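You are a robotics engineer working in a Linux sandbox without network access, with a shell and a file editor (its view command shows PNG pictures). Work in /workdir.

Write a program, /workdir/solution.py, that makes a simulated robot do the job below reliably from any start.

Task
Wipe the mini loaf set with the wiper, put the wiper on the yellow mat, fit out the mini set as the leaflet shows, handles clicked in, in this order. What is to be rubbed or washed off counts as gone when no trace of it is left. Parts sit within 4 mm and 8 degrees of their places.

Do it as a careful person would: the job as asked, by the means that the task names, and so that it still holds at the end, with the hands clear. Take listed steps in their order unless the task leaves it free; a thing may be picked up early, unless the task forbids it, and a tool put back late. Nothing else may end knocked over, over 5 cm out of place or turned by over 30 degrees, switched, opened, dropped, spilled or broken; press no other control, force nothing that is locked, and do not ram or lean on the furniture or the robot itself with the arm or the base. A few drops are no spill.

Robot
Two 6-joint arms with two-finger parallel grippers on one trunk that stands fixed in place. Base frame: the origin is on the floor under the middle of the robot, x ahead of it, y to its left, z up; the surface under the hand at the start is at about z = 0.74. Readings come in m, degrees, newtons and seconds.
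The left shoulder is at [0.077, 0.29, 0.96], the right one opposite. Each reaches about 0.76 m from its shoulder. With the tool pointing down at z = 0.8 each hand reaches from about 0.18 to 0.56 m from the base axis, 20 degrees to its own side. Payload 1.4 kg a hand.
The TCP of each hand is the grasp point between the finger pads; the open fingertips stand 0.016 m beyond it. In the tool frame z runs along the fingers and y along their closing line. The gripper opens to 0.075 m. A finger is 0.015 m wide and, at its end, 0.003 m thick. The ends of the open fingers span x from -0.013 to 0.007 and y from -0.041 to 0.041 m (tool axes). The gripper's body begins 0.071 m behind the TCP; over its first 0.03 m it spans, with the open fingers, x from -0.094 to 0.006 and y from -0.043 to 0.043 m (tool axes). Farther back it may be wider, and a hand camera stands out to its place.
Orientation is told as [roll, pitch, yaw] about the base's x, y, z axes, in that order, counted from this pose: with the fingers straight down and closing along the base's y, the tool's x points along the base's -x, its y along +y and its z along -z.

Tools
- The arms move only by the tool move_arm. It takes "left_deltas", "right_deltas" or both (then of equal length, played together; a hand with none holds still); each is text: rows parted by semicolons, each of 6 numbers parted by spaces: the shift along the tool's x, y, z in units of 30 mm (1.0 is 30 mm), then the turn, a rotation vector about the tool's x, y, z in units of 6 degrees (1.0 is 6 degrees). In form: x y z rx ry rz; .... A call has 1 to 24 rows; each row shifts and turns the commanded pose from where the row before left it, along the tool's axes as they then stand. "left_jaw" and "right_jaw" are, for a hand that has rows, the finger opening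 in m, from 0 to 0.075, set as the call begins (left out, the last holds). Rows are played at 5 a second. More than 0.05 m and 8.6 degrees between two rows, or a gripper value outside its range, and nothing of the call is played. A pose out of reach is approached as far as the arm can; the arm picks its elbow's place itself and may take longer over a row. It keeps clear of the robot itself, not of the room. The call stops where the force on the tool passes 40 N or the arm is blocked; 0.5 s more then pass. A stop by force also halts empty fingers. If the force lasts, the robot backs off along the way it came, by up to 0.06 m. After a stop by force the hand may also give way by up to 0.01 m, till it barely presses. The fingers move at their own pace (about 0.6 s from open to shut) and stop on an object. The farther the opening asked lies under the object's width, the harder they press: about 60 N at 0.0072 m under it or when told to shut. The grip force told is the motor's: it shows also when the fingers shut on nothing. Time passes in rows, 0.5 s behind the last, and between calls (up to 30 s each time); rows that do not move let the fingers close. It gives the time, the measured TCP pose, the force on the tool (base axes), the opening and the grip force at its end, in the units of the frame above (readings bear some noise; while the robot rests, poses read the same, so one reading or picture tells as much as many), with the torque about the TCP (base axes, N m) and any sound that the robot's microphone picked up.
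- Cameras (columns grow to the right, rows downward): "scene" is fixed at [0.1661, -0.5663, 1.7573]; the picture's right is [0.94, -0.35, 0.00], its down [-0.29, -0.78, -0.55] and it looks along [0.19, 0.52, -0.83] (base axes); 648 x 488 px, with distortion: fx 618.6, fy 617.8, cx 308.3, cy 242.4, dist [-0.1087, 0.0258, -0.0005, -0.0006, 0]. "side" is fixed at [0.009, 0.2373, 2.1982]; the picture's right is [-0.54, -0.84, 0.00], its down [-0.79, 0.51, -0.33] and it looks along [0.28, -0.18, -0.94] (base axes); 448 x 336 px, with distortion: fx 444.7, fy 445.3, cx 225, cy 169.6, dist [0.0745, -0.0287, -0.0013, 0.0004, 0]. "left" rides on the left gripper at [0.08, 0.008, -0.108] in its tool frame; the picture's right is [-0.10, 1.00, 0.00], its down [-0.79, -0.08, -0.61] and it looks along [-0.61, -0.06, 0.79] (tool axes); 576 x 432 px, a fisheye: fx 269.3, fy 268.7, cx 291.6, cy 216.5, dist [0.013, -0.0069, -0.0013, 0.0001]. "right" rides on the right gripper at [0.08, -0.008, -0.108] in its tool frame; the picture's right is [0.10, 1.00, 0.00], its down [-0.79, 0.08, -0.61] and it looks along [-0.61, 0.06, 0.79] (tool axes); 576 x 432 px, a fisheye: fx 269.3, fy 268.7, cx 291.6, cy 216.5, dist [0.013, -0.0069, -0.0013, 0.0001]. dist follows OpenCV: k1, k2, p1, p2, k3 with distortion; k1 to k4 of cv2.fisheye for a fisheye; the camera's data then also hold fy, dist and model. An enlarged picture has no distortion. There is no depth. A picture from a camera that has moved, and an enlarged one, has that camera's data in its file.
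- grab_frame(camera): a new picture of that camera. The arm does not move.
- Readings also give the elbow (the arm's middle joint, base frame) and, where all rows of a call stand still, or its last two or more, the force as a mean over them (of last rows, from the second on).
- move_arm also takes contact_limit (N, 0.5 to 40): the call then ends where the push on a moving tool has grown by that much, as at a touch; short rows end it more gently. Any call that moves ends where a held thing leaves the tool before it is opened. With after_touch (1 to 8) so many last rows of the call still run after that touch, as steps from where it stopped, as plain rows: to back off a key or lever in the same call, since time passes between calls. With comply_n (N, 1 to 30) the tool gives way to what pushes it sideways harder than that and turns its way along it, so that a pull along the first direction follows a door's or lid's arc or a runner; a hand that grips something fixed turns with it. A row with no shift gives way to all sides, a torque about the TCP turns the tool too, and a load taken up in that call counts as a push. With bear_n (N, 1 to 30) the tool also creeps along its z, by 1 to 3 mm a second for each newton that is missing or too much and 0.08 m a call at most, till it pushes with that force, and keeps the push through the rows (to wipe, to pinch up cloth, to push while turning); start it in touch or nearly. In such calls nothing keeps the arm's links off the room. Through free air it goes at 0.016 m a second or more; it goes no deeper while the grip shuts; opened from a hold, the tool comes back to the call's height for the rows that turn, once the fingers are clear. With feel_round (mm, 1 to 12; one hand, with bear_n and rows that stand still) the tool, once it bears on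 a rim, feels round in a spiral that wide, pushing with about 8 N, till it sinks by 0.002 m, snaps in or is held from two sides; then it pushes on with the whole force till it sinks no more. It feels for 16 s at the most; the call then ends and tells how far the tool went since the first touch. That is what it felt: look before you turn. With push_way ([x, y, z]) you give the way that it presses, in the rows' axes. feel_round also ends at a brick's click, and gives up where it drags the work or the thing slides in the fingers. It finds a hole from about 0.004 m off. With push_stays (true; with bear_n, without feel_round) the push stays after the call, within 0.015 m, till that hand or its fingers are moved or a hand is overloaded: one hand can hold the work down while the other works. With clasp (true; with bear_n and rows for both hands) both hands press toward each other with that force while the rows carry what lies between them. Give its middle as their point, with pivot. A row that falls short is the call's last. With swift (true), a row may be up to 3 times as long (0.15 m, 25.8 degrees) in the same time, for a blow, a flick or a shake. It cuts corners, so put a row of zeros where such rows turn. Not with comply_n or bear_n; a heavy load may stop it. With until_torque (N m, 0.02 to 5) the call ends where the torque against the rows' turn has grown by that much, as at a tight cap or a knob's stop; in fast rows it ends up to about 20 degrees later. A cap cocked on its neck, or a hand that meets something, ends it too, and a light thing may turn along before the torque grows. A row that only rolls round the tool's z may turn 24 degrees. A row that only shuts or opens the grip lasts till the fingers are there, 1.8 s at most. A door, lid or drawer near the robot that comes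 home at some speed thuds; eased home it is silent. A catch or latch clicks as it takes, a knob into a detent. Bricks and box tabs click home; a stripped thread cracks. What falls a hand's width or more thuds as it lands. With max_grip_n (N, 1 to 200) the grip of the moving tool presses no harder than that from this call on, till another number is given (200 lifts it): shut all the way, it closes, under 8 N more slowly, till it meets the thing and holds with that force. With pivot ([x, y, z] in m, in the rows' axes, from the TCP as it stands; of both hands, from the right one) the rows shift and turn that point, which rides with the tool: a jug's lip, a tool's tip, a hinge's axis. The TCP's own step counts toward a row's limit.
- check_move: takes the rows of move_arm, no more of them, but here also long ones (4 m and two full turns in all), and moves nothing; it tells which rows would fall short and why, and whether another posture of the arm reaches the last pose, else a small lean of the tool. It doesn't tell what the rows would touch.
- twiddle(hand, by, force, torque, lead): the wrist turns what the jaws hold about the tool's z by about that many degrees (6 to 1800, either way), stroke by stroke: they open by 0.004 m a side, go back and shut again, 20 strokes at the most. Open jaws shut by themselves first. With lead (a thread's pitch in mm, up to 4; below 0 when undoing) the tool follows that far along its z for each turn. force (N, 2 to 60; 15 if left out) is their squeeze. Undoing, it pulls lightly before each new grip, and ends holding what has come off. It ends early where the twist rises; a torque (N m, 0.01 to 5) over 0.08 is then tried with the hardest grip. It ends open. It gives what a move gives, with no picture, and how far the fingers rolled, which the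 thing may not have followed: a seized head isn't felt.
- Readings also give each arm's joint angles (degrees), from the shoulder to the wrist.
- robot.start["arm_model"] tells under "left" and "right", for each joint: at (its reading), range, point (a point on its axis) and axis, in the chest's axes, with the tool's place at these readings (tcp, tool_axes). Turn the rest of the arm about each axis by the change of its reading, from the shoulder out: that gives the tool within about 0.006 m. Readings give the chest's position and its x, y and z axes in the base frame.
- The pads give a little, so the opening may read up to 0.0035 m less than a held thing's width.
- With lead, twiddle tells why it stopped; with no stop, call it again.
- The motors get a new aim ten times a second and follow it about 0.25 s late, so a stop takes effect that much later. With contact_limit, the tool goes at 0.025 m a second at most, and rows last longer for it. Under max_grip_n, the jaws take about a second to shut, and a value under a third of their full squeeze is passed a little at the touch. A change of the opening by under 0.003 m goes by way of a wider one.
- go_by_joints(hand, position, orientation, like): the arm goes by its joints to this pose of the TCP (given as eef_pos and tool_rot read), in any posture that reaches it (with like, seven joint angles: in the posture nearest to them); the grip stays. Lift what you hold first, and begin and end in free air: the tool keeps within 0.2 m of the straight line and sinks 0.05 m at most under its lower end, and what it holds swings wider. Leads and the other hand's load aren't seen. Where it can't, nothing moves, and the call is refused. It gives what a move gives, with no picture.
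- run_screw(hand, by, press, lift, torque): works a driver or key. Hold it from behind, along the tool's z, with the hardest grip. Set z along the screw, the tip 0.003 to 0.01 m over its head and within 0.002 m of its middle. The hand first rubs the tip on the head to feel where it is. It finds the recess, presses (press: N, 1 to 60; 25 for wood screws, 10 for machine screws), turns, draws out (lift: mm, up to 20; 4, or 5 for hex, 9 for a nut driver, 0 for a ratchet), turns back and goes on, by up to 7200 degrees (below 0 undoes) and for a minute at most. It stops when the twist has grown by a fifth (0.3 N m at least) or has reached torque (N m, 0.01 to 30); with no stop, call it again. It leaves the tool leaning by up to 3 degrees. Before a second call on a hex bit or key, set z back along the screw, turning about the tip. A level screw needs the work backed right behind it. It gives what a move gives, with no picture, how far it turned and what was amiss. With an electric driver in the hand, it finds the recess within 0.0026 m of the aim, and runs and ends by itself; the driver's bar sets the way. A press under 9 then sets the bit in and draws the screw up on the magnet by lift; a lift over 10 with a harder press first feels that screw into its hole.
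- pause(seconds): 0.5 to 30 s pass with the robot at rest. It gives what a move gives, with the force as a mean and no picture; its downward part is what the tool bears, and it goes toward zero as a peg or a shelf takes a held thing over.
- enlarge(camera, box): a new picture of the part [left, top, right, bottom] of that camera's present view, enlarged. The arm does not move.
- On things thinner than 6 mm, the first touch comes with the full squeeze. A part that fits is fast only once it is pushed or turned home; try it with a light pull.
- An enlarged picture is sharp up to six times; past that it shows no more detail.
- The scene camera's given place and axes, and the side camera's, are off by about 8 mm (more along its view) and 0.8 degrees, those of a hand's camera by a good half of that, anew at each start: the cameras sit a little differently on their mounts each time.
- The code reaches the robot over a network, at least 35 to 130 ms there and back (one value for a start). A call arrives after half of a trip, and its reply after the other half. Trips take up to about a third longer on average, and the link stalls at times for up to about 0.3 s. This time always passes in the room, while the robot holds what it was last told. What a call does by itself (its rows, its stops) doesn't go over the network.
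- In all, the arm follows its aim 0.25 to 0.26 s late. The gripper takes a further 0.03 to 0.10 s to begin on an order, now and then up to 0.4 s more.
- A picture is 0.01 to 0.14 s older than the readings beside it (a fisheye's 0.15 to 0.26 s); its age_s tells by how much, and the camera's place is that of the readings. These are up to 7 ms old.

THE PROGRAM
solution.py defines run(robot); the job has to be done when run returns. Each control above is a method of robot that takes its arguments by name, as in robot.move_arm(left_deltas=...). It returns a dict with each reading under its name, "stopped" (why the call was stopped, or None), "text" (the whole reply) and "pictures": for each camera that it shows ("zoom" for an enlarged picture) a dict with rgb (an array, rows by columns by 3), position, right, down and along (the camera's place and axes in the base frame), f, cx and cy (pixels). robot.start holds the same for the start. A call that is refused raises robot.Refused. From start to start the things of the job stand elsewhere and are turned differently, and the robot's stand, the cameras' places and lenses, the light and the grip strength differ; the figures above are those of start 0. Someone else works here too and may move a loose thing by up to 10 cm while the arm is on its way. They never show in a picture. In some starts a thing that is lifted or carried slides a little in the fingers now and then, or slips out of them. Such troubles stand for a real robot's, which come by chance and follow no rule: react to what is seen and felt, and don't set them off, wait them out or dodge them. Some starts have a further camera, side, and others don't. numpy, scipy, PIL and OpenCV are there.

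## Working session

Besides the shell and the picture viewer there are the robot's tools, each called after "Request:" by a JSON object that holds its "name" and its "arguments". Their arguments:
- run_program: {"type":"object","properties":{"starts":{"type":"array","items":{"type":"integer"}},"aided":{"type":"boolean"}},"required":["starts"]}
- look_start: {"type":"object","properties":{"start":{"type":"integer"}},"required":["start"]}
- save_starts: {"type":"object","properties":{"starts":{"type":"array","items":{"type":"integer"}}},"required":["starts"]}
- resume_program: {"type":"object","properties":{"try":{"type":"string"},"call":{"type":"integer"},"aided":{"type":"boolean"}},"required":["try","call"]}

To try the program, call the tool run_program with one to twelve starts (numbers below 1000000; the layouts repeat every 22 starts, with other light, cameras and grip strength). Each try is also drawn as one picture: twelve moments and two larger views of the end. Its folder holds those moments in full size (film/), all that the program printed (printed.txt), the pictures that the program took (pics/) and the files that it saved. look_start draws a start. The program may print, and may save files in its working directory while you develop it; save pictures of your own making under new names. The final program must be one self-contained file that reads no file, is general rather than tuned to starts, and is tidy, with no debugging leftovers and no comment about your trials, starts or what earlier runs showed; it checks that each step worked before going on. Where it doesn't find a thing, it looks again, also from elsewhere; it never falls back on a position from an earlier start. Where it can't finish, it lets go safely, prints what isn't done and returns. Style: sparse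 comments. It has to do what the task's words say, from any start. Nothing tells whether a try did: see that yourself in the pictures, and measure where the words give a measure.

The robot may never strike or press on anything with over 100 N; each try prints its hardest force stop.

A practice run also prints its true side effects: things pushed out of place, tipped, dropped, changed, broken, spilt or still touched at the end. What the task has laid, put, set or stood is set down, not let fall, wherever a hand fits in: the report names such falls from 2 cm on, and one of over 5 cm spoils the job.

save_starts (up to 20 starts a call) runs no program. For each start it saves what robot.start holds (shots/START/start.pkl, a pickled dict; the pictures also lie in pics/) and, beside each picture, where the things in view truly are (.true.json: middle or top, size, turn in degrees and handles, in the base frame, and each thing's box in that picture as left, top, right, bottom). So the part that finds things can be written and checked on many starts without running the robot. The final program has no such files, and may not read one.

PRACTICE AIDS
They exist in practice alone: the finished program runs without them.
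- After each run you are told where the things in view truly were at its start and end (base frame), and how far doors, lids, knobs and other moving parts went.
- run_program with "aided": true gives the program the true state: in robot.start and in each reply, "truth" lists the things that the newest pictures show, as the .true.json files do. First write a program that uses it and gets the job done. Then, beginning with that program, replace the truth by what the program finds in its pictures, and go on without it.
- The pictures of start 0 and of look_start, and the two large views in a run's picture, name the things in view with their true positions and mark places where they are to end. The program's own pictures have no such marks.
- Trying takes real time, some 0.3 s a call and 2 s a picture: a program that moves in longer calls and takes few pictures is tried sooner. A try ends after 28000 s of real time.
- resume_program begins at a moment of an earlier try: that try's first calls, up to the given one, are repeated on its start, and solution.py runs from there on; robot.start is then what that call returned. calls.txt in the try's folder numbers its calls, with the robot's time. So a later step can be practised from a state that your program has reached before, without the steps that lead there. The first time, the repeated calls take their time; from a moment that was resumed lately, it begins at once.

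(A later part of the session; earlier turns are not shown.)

```bash
cd /workdir && cat src/a_geom.py src/c_shapes.py src/d_belief.py
```

```text
import cv2
import numpy as np
from scipy import ndimage
from scipy.linalg import block_diag
from scipy.spatial import ConvexHull
from scipy.spatial.transform import Rotation

MM = 0.001
TABLE = 0.74
DOWN = np.diag([-1.0, 1.0, -1.0])
inv = np.linalg.inv
norm = np.linalg.norm


# ---------------------------------------------------------------- poses

def rotmat(v):
    return Rotation.from_rotvec(v).as_matrix()


def rotvec(R):
    return Rotation.from_matrix(R).as_rotvec()


def turn(axis, deg):
    a, i = np.radians(deg), 'xyz'.index(axis)
    j, k, R = (i + 1) % 3, (i + 2) % 3, np.zeros(np.shape(a) + (3, 3))
    R[..., i, i], R[..., j, j], R[..., k, k], R[..., k, j], R[..., j, k] = 1, np.cos(a), np.cos(a), np.sin(a), -np.sin(a)
    return R


def frame(p=(0, 0, 0), R=np.eye(3)):
    T = np.zeros(np.broadcast_shapes(np.shape(p)[:-1], np.shape(R)[:-2]) + (4, 4))
    T[..., :3, :3], T[..., :3, 3], T[..., 3, 3] = R, p, 1
    return T


def offset(x=0.0, y=0.0, z=0.0, R=np.eye(3)):
    """A pose whose shift is given in mm."""
    return frame(np.stack(np.broadcast_arrays(x, y, z), -1) * MM, R)


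def grid(*ranges):
    """All combinations of the values, one array for each range."""
    return [v.ravel() for v in np.meshgrid(*ranges, indexing='ij')]


def flat(x, y, yaw=0.0, z=TABLE):
    return frame(np.stack(np.broadcast_arrays(x, y, z), -1), turn('z', yaw))


def tool(p, yaw=0.0, lean=0.0):
    """Tool pose; with lean above 0 the fingers point away from the hand's camera."""
    return frame(p, turn('z', yaw) @ turn('y', np.negative(lean)) @ DOWN)


def tips(x, y, z, yaw=0.0, lean=0.0, roll=0.0):
    """Tool pose with the fingertips at a place given in mm; the roll is about the x axis of that place."""
    return offset(x, y, z, turn('x', roll) @ turn('z', yaw) @ turn('y', np.negative(lean)) @ DOWN) @ offset(z=-16)


def raised(T, mm):
    return offset(z=mm) @ T


def backed(T, mm):
    """A tool pose drawn up within the plane between its fingers."""
    closing = T[..., :3, 1]
    return frame(unit([0, 0, 1] - closing * closing[..., 2:]) * mm * MM) @ T


def apply(T, P):
    P = np.asarray(P, float)
    return P @ np.swapaxes(T[..., :3, :3], -1, -2) + (T[..., None, :3, 3] if T.ndim > 2 else T[:3, 3])


def yaw_of(T):
    return np.degrees(np.arctan2(T[1, 0], T[0, 0]))


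def upright(T):
    return flat(*T[:2, 3], yaw_of(T), T[2, 3])


def tilt_of(T):
    return np.degrees(np.arccos(np.clip(T[2, 2], -1, 1)))


def wrap(deg, period=360.0):
    return (deg + period / 2) % period - period / 2


def unit(v):
    return v / (norm(v, axis=-1, keepdims=True) + 1e-12)


def twist(v):
    return frame(v[:3], rotmat(v[3:]))


def untwist(T):
    return np.r_[T[:3, 3], rotvec(T[:3, :3])]


def between(A, B, share):
    return frame(A[:3, 3] + share * (B[:3, 3] - A[:3, 3]),
                 A[:3, :3] @ rotmat(share * rotvec(A[:3, :3].T @ B[:3, :3])))


def gap(A, B):
    """Distance in mm and angle in degrees between two poses."""
    v = untwist(inv(A) @ B)
    return norm(v[:3]) / MM, np.degrees(norm(v[3:]))


def adjoint(T):
    R = T[:3, :3]
    return np.block([[R, np.cross(T[:3, 3], R.T).T], [np.zeros((3, 3)), R]])


def spread(mm, deg):
    """Covariance of a twist from deviations in mm and degrees."""
    return np.diag(np.r_[np.broadcast_to(mm, 3) * MM, np.radians(np.broadcast_to(deg, 3))] ** 2)


def carried(cov, T):
    A = adjoint(T)
    return A @ cov @ A.T


# ---------------------------------------------------------------- shapes (mm, z from the table or the thing's foot)

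PITCH = 98.0
RIM_X, RIM_Y, RIM_Z, BEAD = 80.2, 37.3, 55.9, 2.3
TIN_X, TIN_Y, TIN_Z = 71.0, 28.0, 7.5
SOCKET_X, SOCKET_Y, SOCKET_Z, BAR_Z = 40.0, 151.9, 46.7, 60.6


def set_shape():
    s = Shape()
    bead = [(BEAD * np.cos(a), RIM_Z + BEAD * np.sin(a)) for a in np.radians(np.arange(-60, 300, 60))]
    for y in (-PITCH, 0, PITCH):
        for out, z in bead[:5]:
            for k in (-1, 1):
                s.line((7 - RIM_X, y + k * (RIM_Y + out), z), (RIM_X - 7, y + k * (RIM_Y + out), z), 'rim', n=14)
                s.line((k * (RIM_X + out), y - RIM_Y + 7, z), (k * (RIM_X + out), y + RIM_Y - 7, z), 'rim', n=9)
        rings = [oblong(-RIM_X - out, RIM_X + out, y - RIM_Y - out, y + RIM_Y + out, z) for out, z in bead]
        for i in range(3):
            s.band(rings[i], rings[i + 3])
        bottom = oblong(-TIN_X, TIN_X, y - TIN_Y, y + TIN_Y, TIN_Z)
        s.band(bottom, rings[5])
        s.face(*bottom)
        for k in (-1, 1):
            s.solid(-RIM_X, RIM_X, 0, k * 3.5, 0, 51, offset(0, y + k * TIN_Y, TIN_Z, turn('x', -k * 8)))
            s.solid(0, k * 3.5, -RIM_Y, RIM_Y, 0, 51, offset(k * TIN_X, y, TIN_Z, turn('y', k * 8)))
    s.solid(-96, 90, -157, 157, 0, TIN_Z)
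    s.solid(-96, -80, -157, 157, 0, 22)
    # the leaflet leans back from just behind the set
    s.solid(0, 350, -215, 215, -30, 0, offset(96, 0, 0, turn('y', -52)))
    for k in (-1, 1):
        for x, y, z in ((80.3, 147, SOCKET_Z), (77.8, 144.5, SOCKET_Z), (80.3, 147, 22)):
            s.line((k * x, -147, z), (k * x, 147, z), 'strap', n=36)
            s.line((-78, k * y, z), (78, k * y, z), 'strap', n=20)
        s.solid(-80.3, 80.3, k * 140, k * 147, 0, SOCKET_Z)
        for x in (-SOCKET_X, SOCKET_X):
            y = k * SOCKET_Y
            s.ring((x, y, SOCKET_Z), 5.1, 'socket', 12)
            s.ring((x, y, SOCKET_Z), 3.0, 'socket', 8)
            s.line((x, y, SOCKET_Z - 22), (x, y, SOCKET_Z - 2), 'socket', 5.1, n=4)
            s.line((np.sign(x) * 80.3, k * 147, 22), (np.sign(x) * 80.3, k * 147, SOCKET_Z), 'strap', n=5)
            s.box(x - 3.5, x + 3.5, k * 147, k * 155.5, 20, SOCKET_Z)
    s.band(oblong(-80.3, 80.3, -147, 147, 22), oblong(-80.3, 80.3, -147, 147, SOCKET_Z))
    return s


def floor_shape():
    s = Shape()
    for k in (-1, 1):
        s.line((-67, k * 26.9, 6), (67, k * 26.9, 6), 'edge', n=26)
        s.line((k * 70, -24, 6), (k * 70, 24, 6), 'edge', n=12)
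        for x in (18, 32, 46, 60):
            for y in (-14, 0, 14):
                s.ring((k * x, y, 6), 2.55, 'hole', 6)
        s.line((k * 4.5, -20, 23.8), (k * 4.5, 20, 23.8), 'cheek', n=10)
        for y in (-20, 20):
            s.line((k * 4.5, y, 6), (k * 4.5, y, 23.8), 'cheek', n=4)
    s.box(-4.5, 4.5, -20, 20, 6, 23.8)
    s.face(*oblong(-70, 70, -26.9, 26.9, 6))
    s.solid(-70, 70, -26.9, 26.9, 0, 6)
    return s


def lid_shape():
    s = Shape()
    for k in (-1, 1):
        s.line((-84, k * 41.9, 9.4), (84.5, k * 41.9, 9.4), 'edge', n=32)
        s.line((-84, k * 41.9, 0), (84.5, k * 41.9, 0), 'foot', n=16)
        s.line((84.5, k * 41.9, 1), (84.5, k * 41.9, 8.4), 'foot', n=3)
        s.line((-84, k * 20, 9.4), (-84, k * 41.9, 9.4), 'edge', n=6)
        for x in (-83.6, -81.1):
            s.line((x, k * 20, 10.4), (x, k * 20, 28.3), 'tab', n=4)
    s.line((84.5, -41.9, 9.4), (84.5, 41.9, 9.4), 'edge', n=24)
    for x in (-83.6, -81.1):
        s.line((x, -20, 29.3), (x, 20, 29.3), 'tab', n=8)
    for x in (-22.6, 25.4):
        s.ring((x, 0, 9.4), 1.85, 'hole', 8)
    s.box(-84, 84.5, -41.9, 41.9, 0, 9.4)
    s.box(-83.6, -81.1, -20, 20, 9.4, 29.3)
    return s


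def rack_shape():
    s = Shape()
    for z, tag, n in ((0, 'foot', 12), (18, 'edge', 24)):
        c = oblong(-55, 55, -130.7, 41, z)
        for i in range(4):
            s.line(c[i - 1], c[i], tag, n=n)
    s.box(-55, 55, -130.7, 41, 0, 18)
    return s


def divider_shape():
    s = Shape()
    for x in (-0.8, 0.8):
        c = [(x, -27.7, 0), (x, 27.7, 0), (x, 31.4, 40), (x, -31.4, 40)]
        for i in range(4):
            s.line(c[i - 1], c[i], 'edge', n=16 if i % 2 else 12)
    for _, y, z in c:
        s.line((-0.5, y, z), (0.5, y, z), 'corner', n=5)
    s.block(oblong(-0.8, 0.8, -27.7, 27.7, 0), oblong(-0.8, 0.8, -31.4, 31.4, 40))
    s.solid(-0.8, 0.8, -31.4, 31.4, 0, 40)
    return s


def handle_shape():
    s, end, core = Shape(), Shape(), Shape()
    end.ring((0, 0, 0), 5.5, 'end', 20)
    core.block(oblong(-29.5, 29.5, -6, 6, -3.3), oblong(-29.5, 29.5, -6, 6, 3.3))
    for x in (-SOCKET_X, SOCKET_X):
        s.line((x, 0, 4), (x, 0, 52), 'leg', 2.35, n=12)
        s.ring((x, 0, 0), 1.0, 'tip', 16)
        s.block(oblong(x - 0.6, x + 0.6, -0.6, 0.6, 0), oblong(x - 1.7, x + 1.7, -1.7, 1.7, 3))
        s.add(end, offset(31 * np.sign(x), 0, BAR_Z, turn('y', 90)))
    s.line((-28, 0, BAR_Z), (28, 0, BAR_Z), 'grip', 7.4, n=12)
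    for roll in (0, 60, 120):
        s.add(core, offset(z=BAR_Z, R=turn('x', roll)))
    s.solid(-42, 42, -2.4, 2.4, 0, 63)
    s.solid(-31, 31, -7, 7, 54, 68)
    return s


SLOTS = offset(np.array([-38, 0, 38]), 0, 4)
HOLES = offset(0, np.array([-70, -112]), 4)


def loaded_rack_shape():
    s = rack_shape()
    for shape, places in ((divider_shape(), SLOTS), (handle_shape(), HOLES)):
        for T in places:
            s.add(shape, T)
    return s


def block_shape(x, y, low, high):
    s = Shape()
    s.solid(-x, x, -y, y, low, high)
    return s


def finger_shape(width):
    """The outline of the open fingers that their camera sees, in the tool's frame."""
    s, y = Shape(), width / MM / 2
    for k in (-1, 1):
        outer = [(x, k * (y + t), z) for x, t, z in
                 ((6.1, 3.35, 13.8), (6.3, 5.65, 0), (6.55, 7.63, -11.8), (7.25, 23.1, -50.8), (7.45, 24, -63))]
        for a, b, n in zip(outer, outer[1:], (5, 5, 18, 5)):
            s.line(a, b, 'edge', n=n)
        s.line((6.05, k * (y + 1.2), 15.8), (6.05, k * (y + 2.4), 15.8), 'tip', n=2)
        if width > 0.05:
            s.line((-12.2, k * (y + 0.26), 8), (-39.2, k * (y + 1.93), -22), 'edge', n=12)
    return s


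def gripper_faces(width):
    """The fingers and the body, a little stouter than they are, in the tool's frame."""
    s, y = Shape(), width / MM / 2
    for k in (-1, 1):
        cuts = [oblong(back, 7.5, k * (y + inner), k * (y + outer), z) for z, back, inner, outer in
                ((17, -7, -0.8, 4.2), (-12, -33, -0.3, 9), (-30, -55, 0, 16.5), (-51, -95, 0, 25), (-72, -95, 0, 26))]
        for lower, upper in zip(cuts, cuts[1:]):
            s.block(lower, upper)
    s.box(-95, 9, -56, 56, -62, -105)
    return s.faces


# ---------------------------------------------------------------- what is known

class Belief:
    """One Gaussian over the errors of the arms, the cameras and the things."""

    def __init__(self):
        self.cov, self.parts = np.zeros((0, 0)), []

    def renew(self, part, cov):
        if part not in self.parts:
            part.slots = np.arange(len(cov)) + len(self.cov)
            self.cov = np.pad(self.cov, (0, len(cov)))
            self.parts.append(part)
        self.cov[part.slots], self.cov[:, part.slots] = 0, 0
        self.loosen(part.slots, cov)

    def loosen(self, slots, cov, keep=1.0):
        self.cov[slots] *= keep
        self.cov[:, slots] *= keep
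        self.cov[np.ix_(slots, slots)] += cov

    def slope(self, predict, parts):
        H, back = np.zeros((6, len(self.cov))), inv(predict())
        for part in parts:
            for slot, step in zip(part.slots, 1e-6 * np.eye(len(part.slots))):
                part.nudge(step)
                H[:, slot] = untwist(back @ predict()) / 1e-6
                part.nudge(-step)
        return H

    def measure(self, predict, parts, noise, fitter):
        """Gives the expected pose and its covariance to fitter and takes up the fit that it returns."""
        prior, H = predict(), self.slope(predict, parts)
        link = self.cov @ H.T
        S = H @ link + 1e-14 * np.eye(6)
        fit = fitter(prior, S + noise)
        if fit:
            weigh = inv(S + noise)
            goal = prior @ twist(S @ weigh @ untwist(inv(prior) @ fit.T))
            for _ in range(3):
                step = link @ np.linalg.solve(S, untwist(inv(predict()) @ goal))
                for part in self.parts:
                    part.nudge(step[part.slots])
            gain = link @ weigh
            self.cov -= gain @ (S + noise - fit.cov) @ gain.T
        return fit


class Thing:
    """A rigid thing. Its place is in the frame of what holds it (an arm, another thing or the base); None when lost."""

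    def __init__(self, kind):
        self.kind, self.name, self.shape = kind, kind.name, kind.shape
        self.place = self.holder = None
        self.done = self.traced = self.clicked = False

    @property
    def pose(self):
        return self.place if self.holder is None else self.holder.pose @ self.place

    @property
    def slotted(self):
        return self.kind is DIVIDER and self.holder is not None and tilt_of(self.place) < 15

    @property
    def stance(self):
        """Its pose, less the lean that a slot allows."""
        return upright(self.pose @ offset(z=9)) @ offset(z=-9) if self.slotted else self.pose

    def points(self):
        return apply(self.pose, self.shape.P)

    def nudge(self, step):
        if self.place is not None:
            self.place = self.place @ twist(step)


class FixedCamera:
    def __init__(self, name, picture, belief):
        self.name, self.lens = name, View(picture)
        self.camera = self.lens.told
        belief.renew(self, spread([6, 6, 12], 0.6))

    def nudge(self, step):
        self.camera = self.camera @ twist(step)

    def faces(self):
        return NO_FACES
```

```bash
cd /workdir && cat src/e_arm.py src/i_wipe.py
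```

```text
# ---------------------------------------------------------------- arms

LINKS = np.array([0.264, 0.2522, 0.074])
HAND = np.array([0.044, 0.0, 0.1664])
BACKLASH = np.radians(0.14)
FRICTION = np.radians([0.27, 0.38, 0.24, 0.12, 0.22, 0.27])
STIFFNESS = np.repeat([80.0, 10.0], 3)


def joint_angles(T):
    """Angles of the six joints for tool poses in the shoulder's frame, and the degrees left before a limit."""
    x, z = T[..., :3, 0], T[..., :3, 2]
    W = T[..., :3, 3] - T[..., :3, :3] @ HAND
    swing = np.arctan2(W[..., 1], W[..., 0])
    c, s, (upper, fore, wrist) = np.cos(swing), np.sin(swing), LINKS
    pitch = np.arctan2(z[..., 0] * c + z[..., 1] * s, -z[..., 2])
    r, h = np.hypot(W[..., 0], W[..., 1]) - wrist * np.sin(pitch) - 0.02, W[..., 2] + wrist * np.cos(pitch)
    stretch = (r * r + h * h - upper ** 2 - fore ** 2) / (2 * upper * fore)
    elbow = np.arccos(np.clip(stretch, -1, 0.97))
    shoulder = np.arctan2(r, h) - np.arctan2(fore * np.sin(elbow), upper + fore * np.cos(elbow))
    ahead = np.stack([c * np.cos(pitch), s * np.cos(pitch), np.sin(pitch)], -1)
    q = np.stack([swing, shoulder, elbow, np.pi - pitch - shoulder - elbow, np.arcsin(z[..., 1] * c - z[..., 0] * s),
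                  np.arctan2((np.cross(x, ahead) * z).sum(-1), -(ahead * x).sum(-1))], -1)
    d = np.degrees(q)
    left = [(0.95 - stretch) * 120, 150 - d[..., 2], 82 - np.abs(d[..., 3] - 13.76), 80 - np.abs(d[..., 4]),
            111 - np.abs(d[..., 5]), 100 - np.abs(d[..., 0])]
    return q, np.min(left, 0)


def linkage(q):
    """Tool poses in the shoulder's frame for angles of the joints."""
    bends, d = np.cumsum(q[..., 1:4], -1), np.degrees(q)
    r, h = 0.02 + np.sin(bends) @ LINKS, np.cos(bends) @ LINKS
    R = turn('z', d[..., 0]) @ turn('y', d[..., 1:4].sum(-1) - 180) @ turn('x', d[..., 4]) @ DOWN @ turn('z', d[..., 5])
    return frame(np.stack([r * np.cos(q[..., 0]), r * np.sin(q[..., 0]), h], -1) + R @ HAND, R)


def give(q, force):
    """By how much the joints give while the fingertips press with a force."""
    at = apply(linkage(q + 1e-5 * np.eye(7, 6)), [[0, 0, 0.016]])[:, 0]
    return (at[:6] - at[6]) / 1e-5 @ force / STIFFNESS


class Arm:
    """An arm with its camera. It learns how its true pose differs from its readings and moves by the true one."""
    DRIFT = spread(0.5, 0.1)

    def __init__(self, robot, name, belief):
        self.robot, self.name, self.belief = robot, name, belief
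        self.side = s = 1 if name == 'left' else -1
        self.shoulder = frame([0.06, 0.3 * s, 0.96])
        self.lens = View(robot.start['pictures'][name])
        axes = [[-0.0976 * s, 0.9952, 0], [-0.7867, -0.0772 * s, -0.6124], [-0.6095, -0.0597 * s, 0.7905]]
        self.mount = frame([0.08, 0.0078 * s, -0.1074], Rotation.from_matrix(np.transpose(axes)).as_matrix())
        # joint zeros, sag of three joints, the base's place, the camera's seat, and what changes from move to move
        self.errors = np.r_[np.zeros(6), 0, 0.02, 0.035, np.zeros(18)]
        belief.renew(self, block_diag(np.diag(np.radians([1, 1.5, 1.5, 2.5, 2, 2]) ** 2), 0.02 ** 2 * np.eye(3),
                                      spread(7, 0.4), spread([2.7, 2.7, 6], 0.3), self.DRIFT))
        self.q, self.rested, self.parked = None, True, False
        self.held, self.grip_width, self.heard = None, 0.0, ''
        self.read(robot.start)
        self.command, self.meant, self.bias, self.adrift = self.reading, self.q, np.zeros(6), True

    def nudge(self, step):
        self.errors = self.errors + step

    def read(self, reply):
        R = Rotation.from_euler('xyz', reply[self.name + '_tool_rot'], degrees=True).as_matrix() @ DOWN
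        self.reading = frame(reply[self.name + '_eef_pos'], R)
        q = joint_angles(inv(self.shoulder) @ self.reading)[0]
        if self.q is not None:
            q[0] = np.clip(self.q[0], q[0] - BACKLASH, q[0] + BACKLASH)
        self.q, self.width = q, reply[self.name + '_gripper_width']
        self.heard += reply.get('text', '')
        self.force, self.torque = np.array(reply[self.name + '_wrist_force']), np.array(reply[self.name + '_torque'])  # dev

    def misreading(self, q):
        """By how much the joints truly stand beyond their readings."""
        levers = np.sin(np.cumsum(q[..., 1:4], -1)) * (LINKS + [0, 0, 0.056])
        error = np.zeros_like(q) + self.errors[:6]
        error[..., 1:4] += self.errors[6:9] * np.cumsum(levers[..., ::-1], -1)[..., ::-1]
        return error

    def placed(self, q):
        """The true poses of the tool at these readings of the joints."""
        return self.shoulder @ twist(self.errors[9:15]) @ linkage(q + self.misreading(q)) @ twist(self.errors[21:])

    def angles(self, T):
        """The readings at which the tool truly has the poses T, and the degrees left before a limit."""
        true, slack = joint_angles(inv(self.shoulder @ twist(self.errors[9:15])) @ T @ inv(twist(self.errors[21:])))
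        inward = -self.side * np.degrees(true[..., 0])
        return true - self.misreading(true - self.misreading(true)), np.minimum(slack, 3 * (65 - inward))

    @property
    def pose(self):
        return self.placed(self.q)

    @property
    def eye(self):
        return self.mount @ twist(self.errors[15:21])

    @property
    def camera(self):
        return self.pose @ self.eye

    def faces(self):
        return apply(inv(self.eye), gripper_faces(self.width))

    def send(self, commands, jaw=None, **options):
        """Plays commanded poses as rows; False where the call was cut short."""
        self.rested = self.parked = False
        for first in range(0, len(commands), 24):
            rows = []
            for T in commands[first:first + 24]:
                step = untwist(inv(self.command) @ T) / np.repeat([0.03, np.radians(6)], 3)
                rows.append(' '.join('%.5f' % v for v in step))
                self.command = T
            if jaw is not None:
                options[self.name + '_jaw'] = float(np.clip(jaw, 0, 0.075))
            reply = self.robot.move_arm(**{self.name + '_deltas': ';'.join(rows)}, **options)
            self.read(reply)
            if reply['stopped'] or 'out of reach' in reply['text']:
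                self.command, self.meant, self.adrift = self.reading, self.q, True
                return False
        return True

    def play(self, path, free=True, force=(0, 0, 0), **options):
        """Follows joint angles, leading each joint by its friction and its give; in free air it learns what is left."""
        start, before, swing, commands = self.pose, self.q, self.q[0], [self.command]
        for q in path:
            way = np.tanh((q - before) / np.radians(0.08))
            T = self.shoulder @ linkage(q + self.bias + way * FRICTION + give(q, force))
            n = int(max(np.divide(gap(commands[-1], T), (48, 8.4)))) + 1
            commands += [between(commands[-1], T, (i + 1) / n) for i in range(n)]
            before, swing = q, np.clip(swing, q[0] - 3 * BACKLASH, q[0] + 3 * BACKLASH)
        self.q = np.r_[swing, self.q[1:]]
        whole = self.send(commands[1:], **options)
        log_move(self, path, way, free)  # dev
        moved = gap(start, self.pose)[0]
        if whole:
            self.meant = path[-1]
            if free:
                self.bias = np.clip(self.bias * np.exp(-moved / 200) + 0.6 * (self.meant - self.q), -0.035, 0.035)
        keep = np.exp(-0.02 - moved / 80)
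        self.errors[21:] *= keep
        self.belief.loosen(self.slots[21:], (1 - keep ** 2) * self.DRIFT, keep)
        return whole

    def line(self, *goals, step=15, **options):
        """Straight ways through true poses, at most step mm a row."""
        path, A = [], self.placed(self.meant)
        for B in goals:
            n = int(max(np.divide(gap(A, B), (step, min(7, step / 2))))) + 1
            path += [between(A, B, (i + 1) / n) for i in range(n)]
            A = B
        return self.play(self.angles(np.array(path))[0], **options)

    def reach(self, goal, mm=1.2, tries=3):
        for _ in range(tries):
            self.line(goal, step=12)
            if gap(self.pose, goal)[0] < mm:
                break

    def jaws(self, opening, **options):
        return self.send([self.command], opening, **options)

    def regain(self):
        """Makes the commanded pose known again; the hand has to be in free air."""
        angles = Rotation.from_matrix(self.command[:3, :3] @ DOWN).as_euler('xyz', degrees=True)
        try:
            self.read(self.robot.go_by_joints(hand=self.name, position=self.command[:3, 3].tolist(),
                                              orientation=angles.tolist()))
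            self.adrift, self.rested, self.bias = False, False, np.zeros(6)
        except self.robot.Refused:
            pass


# ---------------------------------------------------------------- keeping clear

def hand_balls(opening):
    """Centres and radii of balls along the edges of the fingers, the gripper's body, the wrist and the camera."""
    y, balls = opening / MM / 2, []
    for z, back, thick in ((15, -7, 3), (8, -13, 4.3), (0, -19, 5.7), (-10, -28, 7.5), (-22, -41, 12),
                           (-36, -62, 17.5), (-50, -84, 23)):
        for k in (-1, 1):
            balls += [(x, k * (y + t), z, 1) for x, t in ((6, 1), (6, thick - 1), (back / 2, thick - 1), (back, 1.5))]
    side = max(y + 14, 38)
    balls += [(x, k * side, z, 13) for x in (-2, -30, -58, -86) for k in (-1, 0, 1) for z in (-72, -94)]
    balls += [(-44, 0, -130, 38), (-85, 0, -125, 22), (-44, 0, -175, 50), (87, 0, -116, 21)]
    balls += [(x, 0, -122, 9) for x in (10, 30, 50)]
    balls = np.array(balls, float) * MM
    return balls[:, :3], balls[:, 3]


class Room:
    """The solid boxes of things as they stand, and the table."""

    def __init__(self, things, table=TABLE):
        self.table = table
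        self.seats = np.concatenate([np.zeros((0, 4, 4))] + [t.pose @ t.shape.seats for t in things])
        self.halves = np.concatenate([np.zeros((0, 3))] + [t.shape.halves for t in things])

    def clearance(self, P, radii=0.0):
        """In mm and up to 30, for each group of balls; the last axis but one runs over a group."""
        least = np.minimum(P[..., 2] - self.table - radii, 0.03).astype(np.float32)
        radii, flat_least = np.broadcast_to(radii, least.shape).ravel(), least.reshape(-1)
        x, y, z = P.reshape(-1, 3).T.astype(np.float32)
        for T, half in zip(self.seats, self.halves):
            c, size = T[:3, 3], np.abs(T[:3, :3]) @ half + 0.03
            near = np.flatnonzero(z - radii < c[2] + size[2])
            near = near[(np.abs(x[near] - c[0]) < size[0] + radii[near]) & (np.abs(y[near] - c[1]) < size[1] + radii[near])]
            out = np.abs((np.stack([x[near], y[near], z[near]], 1) - c) @ T[:3, :3]) - half
            d = norm(np.maximum(out, 0), axis=1) + np.minimum(out.max(1), 0) - radii[near]
            flat_least[near] = np.minimum(flat_least[near], d)
        return least.min(-1) / MM

    def heights(self, P):
        """The top of what stands over points of the ground."""
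        top = np.full(P.shape[:-1], self.table)
        for T, half in zip(self.seats, self.halves):
            up = T[2, :3] + 1e-9
            low, high = ((k * np.sign(up) * half - apply(inv(T), P)) / up for k in (-1, 1))
            top = np.where(low.max(-1) < high.min(-1), np.maximum(top, high.min(-1)), top)
        return top

    def strain(self, arm, T, opening, least=0.0):
        """What speaks against tool poses: nearness to the arm's limits and to things; infinite where they fail."""
        slack = arm.angles(T)[1]
        cost, fine = np.full(slack.shape, np.inf), slack > 0
        centres, radii = hand_balls(opening)
        clear = self.clearance(apply(T[fine], centres), radii) - least
        cost[fine] = np.where(clear > 0, (np.maximum(24 - slack[fine], 0) / 10) ** 2 + (np.maximum(5 - clear, 0) / 3) ** 2,
                              np.inf)
        return cost


# ---------------------------------------------------------------- wiping

TINS = (PITCH, 0.0, -PITCH)
ACROSS = [1, 0, -1, 0, 1, 0, -1]
LANES = [(1, 0), (0, 0), (-1, 0), (-1, 1), (0, 1), *[(1, j) for j in ACROSS], (0, -1), *[(-1, -j) for j in ACROSS], (0, 0)]
CLOTH_OPENING, CLOTH_WIDTH = 0.06, 0.002
SET_PLAY = spread([1.2, 1.2, 0], [0, 0, 0.3])


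def blots(rgb):
    """How much darker each cell of a tin's floor is than its surroundings, less the shading along the walls."""
    light = cv2.GaussianBlur(np.log(rgb.astype(np.float32).mean(2) + 10), (0, 0), 1.4)
    for size in ((1, 41), (41, 1)):
        light = light - ndimage.median_filter(light, size, mode='mirror')
    return -light


class Wiper(Hands):

    def strokes(self, arm, tin):
        """Tool poses with the fingertips on the middle, the sides and the corners of a tin's floor, and their cost."""
        yaw, lean, roll, share = grid((-20, -10, 0, 10, 20), np.arange(0, 37, 4), np.arange(-18, 19, 3), (1, 0.88, 0.75))
        room, poses, total = self.room(), {}, 0.0
        for i, j in set(LANES):
            x, y = 60 * i * share, 18 * j * share
            T = self.set.pose @ tips(x, tin + y, TIN_Z + 7, yaw, lean, roll)
            cost = (room.strain(arm, T, 0.003, -3) + 40 * (1 - share) + (yaw / 15) ** 2
                    + ((lean - 18 - 15 * i) / 10) ** 2 + ((roll - 9 * j) / 8) ** 2)
            best = cost.argmin()
            poses[i, j], total = raised(T[best], -7), total + cost[best]
        return poses, total

    def reaching(self, arm, middle, height):
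        """The best pose with the open fingertips at a height and near a point, and its cost."""
        shifts = np.array([0, -12, 12, -24, 24, -38, 38])
        x, y, yaw, lean = grid(shifts, shifts, np.arange(-90, 91, 15), (8, 18, 28, 36, 43, 49))
        T, room = tips(middle[0] / MM + x, middle[1] / MM + y, TABLE / MM + height, yaw, lean), self.room(self.mat)
        cost = sum(room.strain(arm, raised(T, z), CLOTH_OPENING) for z in (6, 60)) / 2
        cost += (yaw / 45) ** 2 + ((lean - 15) / 20) ** 2 + np.hypot(x, y) / 8
        return cost.min(), T[cost.argmin()]

    def find_cloth(self):
        for view, _ in self.lookouts():
            cells = self.cloth_cells(view)
            if cells is not None:
                return cells
        raise Stuck('the wiper is nowhere to be seen')

    def take_cloth(self, arm, cells):
        """Pinches the cloth up by its middle; False where that fails or is too far for this arm."""
        for _ in range(3):
            cost, pose = self.reaching(arm, cells.mean(0), 4)
            note('pinch', arm.name, cost, cells.mean(0) * 1000, len(cells), pose[:3, 3] * 1000, yaw_of(pose @ HALF_TURN), 180 - tilt_of(pose))  # dev
            if not np.isfinite(cost):
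                return False
            self.travel(arm, raised(pose, 75), 0.075)
            view = self.picture(arm)
            self.see(view, self.set)
            near = self.cloth_cells(view)
            note('cloth near', None if near is None else (near.mean(0) * 1000, len(near)), view=view)  # dev
            if near is None:
                return False
            if norm(near.mean(0) - cells.mean(0)) < 0.025:
                arm.line(raised(pose, 10), jaw=CLOTH_OPENING)
                arm.line(raised(pose, -8), step=6, free=False)
                arm.send([arm.command] * 4, 0)
                arm.line(raised(pose, 30), raised(pose, 110))
                note('pinched', arm.width)  # dev
                arm.grip_width, arm.heard = CLOTH_WIDTH, ''
                self.put(self.cloth, np.eye(4), ON_TABLE, arm)
                self.check(arm)
                return True
            cells = near
        return False

    def lay_cloth(self, arm, shift=(0, 0, 0)):
        """Lays the cloth on the mat, as near to a point shifted from its middle as the arm gets."""
        pose = self.reaching(arm, self.mat.pose[:3, 3] + shift, 16)[1]
        note('lay', arm.name, pose[:3, 3] * 1000, yaw_of(pose @ HALF_TURN), 180 - tilt_of(pose))  # dev
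        self.travel(arm, raised(pose, 90))
        arm.line(pose)
        self.check(arm)
        arm.send([arm.command] * 3, CLOTH_OPENING)
        self.lose(self.cloth)
        arm.line(raised(pose, 80), jaw=0.075)

    def move_cloth(self, cells, shift=(0, 0, 0)):
        """Takes the cloth to the mat with the arm that does it best."""
        arm = min(self.arms, key=lambda arm: self.reaching(arm, cells.mean(0), 4)[0] + min(20, self.reaching(arm, self.mat.pose[:3, 3], 16)[0]))
        try:
            if self.take_cloth(arm, cells):
                self.lay_cloth(arm, shift)
        except Astray:
            self.drop(self.cloth)

    def scrub(self, arm, tin):
        poses = self.strokes(arm, tin)[0]
        self.travel(arm, raised(poses[0, 0], 115))
        arm.line(raised(poses[0, 0], 4))
        for way in (1, -1):
            self.check(arm)
            goals = [raised(offset(*self.set.pose[:3, :2] @ [12 * i, 14 * j * way]) @ poses[i, j * way], -9) for i, j in LANES]
            arm.line(*goals, step=14, free=False)
            note('wiped', arm.force, arm.width)  # dev
            self.doubt(self.set, SET_PLAY)
        self.check(arm)
        arm.line(raised(poses[0, 0], 30), raised(poses[0, 0], 125))

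    def scrub_all(self, tins):
        """Each tin is scrubbed by the arm that reaches it best; the right one leaves the cloth where the left gets it."""
        arms = {tin: min(self.arms, key=lambda arm: self.strokes(arm, tin)[1]) for tin in tins}
        note('wipers', [arm.name for arm in arms.values()])  # dev
        handover = (-0.025, 0.04, 0) if self.mat.pose[1, 3] < -0.24 else (0, 0, 0)
        for _ in range(8):
            arm, cells = self.right if self.right in arms.values() else self.left, self.find_cloth()
            if self.reaching(arm, cells.mean(0), 4)[0] > 14 and self.share_on_mat(cells) < 0.5:
                self.move_cloth(cells, handover)
                continue
            try:
                if self.take_cloth(arm, cells):
                    for tin in [tin for tin in arms if arms[tin] is arm]:
                        self.scrub(arm, tin)
                        del arms[tin]
                    self.lay_cloth(arm, handover if arms else (0, 0, 0))
                elif arm is self.left:
                    self.move_cloth(self.find_cloth(), handover)
            except Astray:
                self.drop(self.cloth)
                checkpoint(self, 'cloth astray')  # dev
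            if not arms:
                return
        raise Stuck('the wiper cannot be held')

    def share_on_mat(self, cells):
        return (np.abs(apply(inv(self.mat.pose), cells)[:, :2]) < self.mat.shape.halves[0, :2]).all(1).mean()

    def stow_cloth(self):
        for needed in (0.92, 0.92, 0.8, 0.7, 0.6):
            cells = self.find_cloth()
            note('on mat', self.share_on_mat(cells), cells.mean(0) * 1000, len(cells))  # dev
            if self.share_on_mat(cells) > needed:
                return
            self.move_cloth(cells)
        raise Stuck('the wiper does not stay on the mat')

    def stained(self, tin):
        def floor(inset, cell):
            area = np.array([inset - TIN_X, TIN_X - inset, tin + inset - TIN_Y, tin + TIN_Y - inset])
            return apply(self.set.pose, level_grid(area * MM, TIN_Z * MM, cell * MM))

        for arm in self.overlooks(floor(1, 10.7).reshape(-1, 3), 2):
            view = self.picture(arm)
            self.see_fingers(view)
            self.see(view, self.set)
            view = self.picture(arm, floor(0, 5).reshape(-1, 3))
            self.see(view, self.set)
            dark = blots(view.colours(apply(inv(arm.camera), floor(5, 0.5)))[0])
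            cv2.imwrite('tin%03d_%d.png' % (DEV['calls'], tin), view.colours(apply(inv(arm.camera), floor(-5, 0.5)))[0][::-1, :, ::-1])  # dev
            note('stain', tin, '%.3f' % dark.max(), (dark > 0.02).sum(), (dark > 0.03).sum())  # dev
            if (dark > 0.03).sum() < 25:
                return False
        return True

    def wipe(self):
        dirty = TINS
        for _ in range(3):
            self.scrub_all(dirty)
            self.stow_cloth()
            dirty = [tin for tin in dirty if self.stained(tin)]
            if not dirty:
                return
        print('Dark traces still show in %d of the tins after three wipes.' % len(dirty))
```

```bash
cd /workdir && cat src/z_dev.py dev.py lg py w/r1.py w/r2.py w/sab.py w/sablog.py w/t35.py; nproc; ls runs | tail -15
```

```text
# ---------------------------------------------------------------- development only
import pickle, time, os, sys
np.set_printoptions(precision=2, suppress=True, linewidth=170)
DEV = dict(calls=0, n=0, clock=0.0)
LOG = open('log.txt', 'a') if not os.environ.get('OFFLINE') else sys.stdout


def mmdeg(T):
    v = untwist(T)
    return np.r_[v[:3] * 1000, np.degrees(v[3:])]


def note(*a, view=None, items=()):
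    if view is not None:
        DEV['n'] += 1
        im = (255 * (view.rgb[:, :, ::-1] / 255.) ** 0.7).astype(np.uint8)
        k = 2 if view.fisheye else 1
        im = cv2.resize(im, None, fx=k, fy=k, interpolation=cv2.INTER_CUBIC)
        for shape, T, cover in items:
            uv, n, J, seen = view.samples(shape, T, cover)
            for p in ((uv[seen] + 0.5) * k - 0.5):
                cv2.circle(im, (int(p[0] * 8), int(p[1] * 8)), 8, (0, 0, 255), -1, cv2.LINE_AA, 3)
        cv2.imwrite('v%03d_%d.jpg' % (DEV['calls'], DEV['n']), im)
        a = a + ('[v%03d_%d]' % (DEV['calls'], DEV['n']),)
    print('%d %.0fs' % (DEV['calls'], DEV['clock']), *a, file=LOG, flush=True)


class Counted:
    def __init__(self, robot):
        self.inner, self.start, self.Refused = robot, robot.start, robot.Refused
        self.truth = robot.start.get('truth')

    def __getattr__(self, name):
        if name.startswith('__'):

        def call(**kw):
            DEV['calls'] += 1
            r = getattr(self.inner, name)(**kw)
            DEV['clock'] = r.get('clock', DEV['clock'])
            self.truth = r.get('truth') or self.truth
            extra = [l for l in r['text'].split('\n') if l and not l.startswith(('clock', 'left_', 'right_', 'chest', 'left joints', 'right joints'))]
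            if extra and name not in ('grab_frame', 'enlarge'):
                note('TEXT', extra)
            return r
        return call


def freeze(obj):
    """Plain data for the program's objects, so that a later version of the classes can take them up."""
    import io
    class P(pickle.Pickler):
        def persistent_id(self, o):
            if isinstance(o, Counted):
                return 'robot'
            if isinstance(o, Kind) and o.name != 'mat':
                return 'class ' + [k for k, v in globals().items() if v is o][0]
            if isinstance(o, type) and globals().get(o.__name__) is o and o.__module__ == Shape.__module__:
                return 'class ' + o.__name__
    f = io.BytesIO()
    P(f, 2).dump(obj)
    return f.getvalue()


def checkpoint(obj, tag=''):
    if os.environ.get('OFFLINE'):
        return
    for a in obj.arms + obj.fixed:
        a.lens.grad = a.lens.maps = a.lens.rgb = None
        a.lens.c = {k: v for k, v in a.lens.c.items() if k != 'rgb'}
    open('ck%d.pkl' % DEV['calls'], 'wb').write(freeze((obj, dict(DEV))))
    note('CHECKPOINT', tag)


def restore(robot, path):
    class U(pickle.Unpickler):
        def persistent_load(self, pid):
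            return robot if pid == 'robot' else globals()[pid[6:]]
    obj, dev = U(open('/workdir/runs/' + path, 'rb')).load()
    DEV.update(dev)
    for thing in obj.things:
        thing.shape = thing.kind.shape
    return obj


def snap(cell, tag, points=None, eye=None):
    v = cell.picture(eye or cell.fixed[0], points)
    note('snap', tag, view=v)
    return v


def cube(p, r):
    return np.array(p) + r * np.array([[a, b, c] for a in (-1, 1) for b in (-1, 1) for c in (-1, 1)])


MOVES = []


def log_move(arm, path, way, free):
    c = joint_angles(inv(arm.shoulder) @ arm.command)[0]
    MOVES.append((DEV['calls'], arm.side, len(path), free, arm.meant, path[-1], way, arm.bias, c, arm.q, np.r_[arm.force, arm.torque]))


def note_fit(cell, view, thing, shape, prior, fit, cover, good):
    if fit.count:
        sd = np.sqrt(np.diag(fit.cov))
        note('see' if good else 'NOSEE', view.eye.name, 'w' if view.fisheye else 'z', thing.name, 's %.2f t %.2f n %d off %.1f' % (fit.score, fit.tab, fit.count, fit.off),
             mmdeg(inv(prior) @ fit.T).round(1), view=view, items=[(shape, fit.T, cover)])


def note_route(route, routes, goal):
    if route.arm is None:
        return note('ROUTE none')
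    G = route.grip
    note('ROUTE', route.thing.name, route.arm.name, [round(float(r.cost), 1) for r in routes], 'direct' if route.place is goal else 'stand', 'from', route.thing.pose[:3, 3] * 1000, round(yaw_of(route.thing.pose)),
         'tip', apply(G, [0, 0, 0.016]) * 1000, 'dir', G[:3, 2], 'slant', round(tilt_of(route.start)), round(tilt_of(route.end)), 'to', route.pose[:3, 3] * 1000, round(yaw_of(route.pose)))


def note_truth(cell):
    names = {'loaf set': 'mini loaf set', 'false floor': 'pierced false floor', 'lid': 'mini sliding lid', 'divider': 'tin divider', 'handle': 'carrying handle', 'mat': 'yellow mat'}
    for thing in cell.known():
        ts = [t for t in (cell.robot.truth or []) if t['name'] == names.get(thing.name)]
        if ts:
            t = min(ts, key=lambda t: norm(np.array(t.get('centre', t.get('top')))[:2] - thing.pose[:2, 3]))
            note('truth', thing.name, (thing.pose[:2, 3] - np.array(t.get('centre', t.get('top')))[:2]) * 1000, round(wrap(yaw_of(thing.pose) - t['yaw'] - 90, 360 if thing.name == 'lid' else 180), 1))


def staged(robot, stages, resume=None):
    import traceback
    robot = Counted(robot)
    job = restore(robot, resume) if resume else Job(robot)
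    for stage in stages:
        try:
            t = time.time()
            (getattr(job, stage) if isinstance(stage, str) else lambda: stage(job))()
            checkpoint(job, stage)
        except Exception as e:
            traceback.print_exc(file=LOG)
            note('FAILED', stage, repr(e))
            checkpoint(job, 'failed')
            if any(a.held for a in job.arms) or stage == 'survey':
                break
    pickle.dump(MOVES, open('moves.pkl', 'wb'))
    print('END', stage)


def which(robot):
    for i in range(22):
        s = pickle.load(open('/workdir/shots/%d/start.pkl' % i, 'rb'))
        if np.allclose(s['pictures']['scene']['position'], robot.start['pictures']['scene']['position'], atol=1e-4):
            return i
import os; os.environ['OFFLINE']='1'
import json,glob,cv2,numpy as np,pickle,sys,os,time
for _f in sorted(glob.glob('/workdir/src/[a-z]_*.py')): exec(compile(open(_f).read(),_f,'exec'))
from mont import mont
np.set_printoptions(precision=2,suppress=True,linewidth=170)
def load(path):
    path=path.replace('.png','')
    c=json.load(open(path+'.json'))
    for k in ('position','right','down','along','dist'):
        if k in c: c[k]=np.array(c[k],float)
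    c['rgb']=cv2.imread(path+'.png')[:,:,::-1].copy()
    return c
def pic(run,n,start='*'):
    return load(glob.glob(f'/workdir/runs/{run:03d}_start{start}/pics/{n:03d}_*.png')[0])
def truth(i):
    th={}
    for f in glob.glob(f'/workdir/shots/{i%22}/pics/*.true.json'):
        for x in json.load(open(f))['things']:
            th[(x['name'],tuple(x.get('centre',x.get('top'))))]=x
    return [th[k] for k in sorted(th)]
def named(i,name): return [t for t in truth(i) if name in t['name']]
def overlay(view,items,scale=2,gamma=0.7,crop=None):
    im=cv2.resize(view.rgb[:,:,::-1],None,fx=scale,fy=scale,interpolation=cv2.INTER_CUBIC)
    im=(255*(im/255.)**gamma).astype(np.uint8)
    for it in items:
        shape,T,col=it[:3]
        uv,n,J,seen=view.samples(shape,T,it[3] if len(it)>3 else NO_FACES)
        for p in ((uv[seen]+0.5)*scale-0.5): cv2.circle(im,(int(p[0]*8),int(p[1]*8)),8,col,-1,cv2.LINE_AA,3)
    if crop: im=im[crop[1]*scale:crop[3]*scale,crop[0]*scale:crop[2]*scale].copy()
    return im
def rect(v,origin,ax,ay,w,h,res=0.0002,grid=0.01,gamma=0.75):
    u=np.arange(-w/2,w/2,res); vv=np.arange(-h/2,h/2,res)
    P=np.array(origin)+u[None,:,None]*np.array(ax)-vv[:,None,None]*np.array(ay)
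    uv=v.project(apply(inv(v.pose),P)).astype(np.float32)
    im=cv2.remap(v.rgb[:,:,::-1],uv[...,0],uv[...,1],cv2.INTER_CUBIC)
    im=(255*(im/255.)**gamma).astype(np.uint8)
    for k in range(-30,31):
        x=int(round((k*grid+w/2)/res)); y=int(round((-k*grid+h/2)/res))
        cv2.putText(im,str(round(k*grid*1000)),(x-5,12),0,0.4,(0,255,255)); cv2.putText(im,str(round(k*grid*1000)),(2,y+4),0,0.4,(0,255,255))
        for j in range(-30,31):
            cv2.circle(im,(x,int(round((-j*grid+h/2)/res))),1,(0,0,255),-1)
    return im
def mmdeg(T):
    v=untwist(T); return np.r_[v[:3]*1000,np.degrees(v[3:])]
def shot(run,start,call):
    d=f'/workdir/runs/{run:03d}_start{start}'
    calls=[l.split() for l in open(d+'/calls.txt')]
    k=sum(1 for c in calls[:call] if c[3] in('grab_frame','enlarge'))
    f=[x for x in sorted(glob.glob(d+'/pics/*.png'),key=lambda x:int(os.path.basename(x).split('_')[0])) if not os.path.basename(x).startswith('000')]
    return View(load(f[k-1]))
#!/bin/bash
# lg RUN START [from-pattern] : the log without routine lines
f=$(ls -d /workdir/runs/$(printf %03d $1)_start$2)/log.txt
sed -n "/${3:-^}/,\$p" $f | grep -vE '^ +(File|~|\^)|^    [a-z(]|^$' | grep -vE "${HIDE:-zzzz}" | cut -c1-${W:-170}
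#!/bin/bash
cd /workdir; PYTHONPATH=/workdir:$PYTHONPATH exec python3 "$@"


def run(robot):
    staged(robot, ['survey', 'wipe', 'fit_floors', 'fit_dividers', 'fit_lids', 'fit_handles', 'review', 'withdraw', lambda job: snap(job, 'end', job.set.points())])


def run(robot):
    seed = seed_of(robot)
    staged(robot, ['survey', lambda job: sabotage(job, {'false floor': 0.7, 'divider': 0.55, 'lid': 0.7, 'handle': 0.7}, seed), 'fit_floors', 'fit_dividers', 'fit_lids', 'fit_handles', 'withdraw'])


def truth_of(robot, name):
    names = {'false floor': 'pierced false floor', 'lid': 'mini sliding lid', 'divider': 'tin divider', 'handle': 'carrying handle'}
    return [(np.array(t['centre']) * 1000, t['yaw'], t['tilt']) for t in (robot.truth or []) if t['name'] == names.get(name)]


def sabotage(job, chances, seed, rows=None):
    """Test only: opens the fingers once at some row of a carry."""
    rng, play, state = np.random.default_rng(seed), Arm.play, dict(held=None, left=None)
    rows = rows or {'false floor': 26, 'divider': 32, 'lid': 34, 'handle': 28, 'wiper': 60}

    def new_play(arm, path, free=True, **options):
        t = arm.held
        if t is not None and state['held'] is not t:
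            state['left'] = int(rng.integers(1, rows[t.name])) if rng.random() < chances.get(t.name, 0) and not getattr(t, 'dropped', 0) else None
        if t is not None or not any(a.held for a in job.arms):
            state['held'] = t
        if t is not None and state['left'] is not None:
            k = state['left']
            state['left'] -= len(path)
            if state['left'] < 0:
                state['left'], t.dropped = None, 1
                if k:
                    play(arm, path[:k], False, **options)
                note('SABOTAGE', t.name, mmdeg(inv(flat(0, 0)) @ t.pose))
                arm.jaws(arm.grip_width + (0.03 if t.name == 'wiper' else 0.008))
                arm.jaws(0)
                arm.heard += 'left the tool'
                return False
        return play(arm, path, free, **options)
    Arm.play = new_play
    recover, fit = Job.recover, Job.fit

    def new_recover(self, thing):
        try:
            recover(self, thing)
        finally:
            note('TRUTH', thing.name, 'mine', None if thing.place is None else apply(thing.pose, [0, 0, {'divider': 0.02, 'handle': 0.034, 'lid': 0.015}.get(thing.name, 0.012)]) * 1000,
                 None if thing.place is None else round(tilt_of(thing.pose)), truth_of(self.robot, thing.name))

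    def new_fit(self, things, goal, insert):
        try:
            fit(self, things, goal, insert)
        except Stuck as e:
            note('FAILED', e)
            for t in things:
                if getattr(t, 'dropped', 0) and not t.done and not getattr(t, 'given_up', 0):
                    t.given_up = 1
            goal.failed = 1
    plan = Job.plan
    Job.plan = lambda self, thing, *a: Route(np.inf, self.set) if getattr(thing, 'given_up', 0) or thing.place is None else plan(self, thing, *a)
    Job.recover, Job.fit = new_recover, new_fit


def seed_of(robot):
    return int(abs(robot.start['pictures']['scene']['position'][0]) * 1e6)
import sys,re,glob
run=sys.argv[1]; kind=sys.argv[2]
for f in sorted(glob.glob(f'/workdir/runs/{int(run):03d}_start*/log.txt')):
    s=f.split('start')[1].split('/')[0]
    L=open(f).read().split('\n')
    act=False
    for l in L:
        if kind not in l and not (act and ('ROUTE none' in l)): continue
        l=re.sub(r'array\(|\)|\s\s+',' ',l)
        if 'SABOTAGE' in l or 'SLIPPED' in l and not act: act=True; print(s,l[:100])
        elif 'TRUTH' in l:
            m=re.match(r'(\d+) .*mine (None|\[.*?\]) (\S+) (.*)',l)
            if m.group(2)=='None': print('   ',m.group(1),'LOST',m.group(4)[:150]); continue
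            mine=[float(x) for x in m.group(2)[1:-1].split()]
            ts=[([float(x) for x in a.split(',')],y,t) for a,y,t in re.findall(r'\[([-\d., ]+)\] *, ([-\d.]+), (\d+)',m.group(4))]
            if ts:
                b=min(ts,key=lambda t:sum((u-v)**2 for u,v in zip(t[0],mine)))
                print('   ',m.group(1),'mine',[round(v) for v in mine],m.group(3),'true',[round(v) for v in b[0]],b[1],b[2],'ERR' if sum((u-v)**2 for u,v in zip(b[0],mine))>100 else '')
            else: print('   ',m.group(1),'mine',mine,'no truth')
        elif act and ('FAILED' in l or 'SITS' in l): act=False; print('      ->',l[:40])
from fake import *
r=Counted(Fake(13))
job=restore(r,'021_start35/ck162.pkl')
for t in job.known(): print(t.name, t.holder and t.holder.name, mmdeg(t.pose), t.done)
th=[f for f in job.floors if not f.done][0]
goal=Place(job.set, both_ways(offset(0, -PITCH, TIN_Z)), rises(0, 25, 62))
room=job.room(th)
here = Place(None, th.stance[None], LIFT, STILL)
for arm in job.arms:
    print(arm.name, np.degrees(arm.errors[:6]), arm.errors[9:15])
    print('take',job.toil(arm,th,here,room)[0].ravel().round(1))
    print('bring',job.toil(arm,th,goal,room)[0].round(1).T)
    T=goal.origin@goal.poses[0]@FLOOR.grips[0].poses
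    print(arm.angles(T)[1].round(0))
    c,rr=hand_balls(0.03); print(room.clearance(apply(T,c),rr).round(0))
2
021_start38
021_start41
021_start42
022_start23
022_start24
022_start26
022_start28
022_start29
022_start33
022_start35
022_start36
022_start37
022_start39
022_start40
022_start43
```

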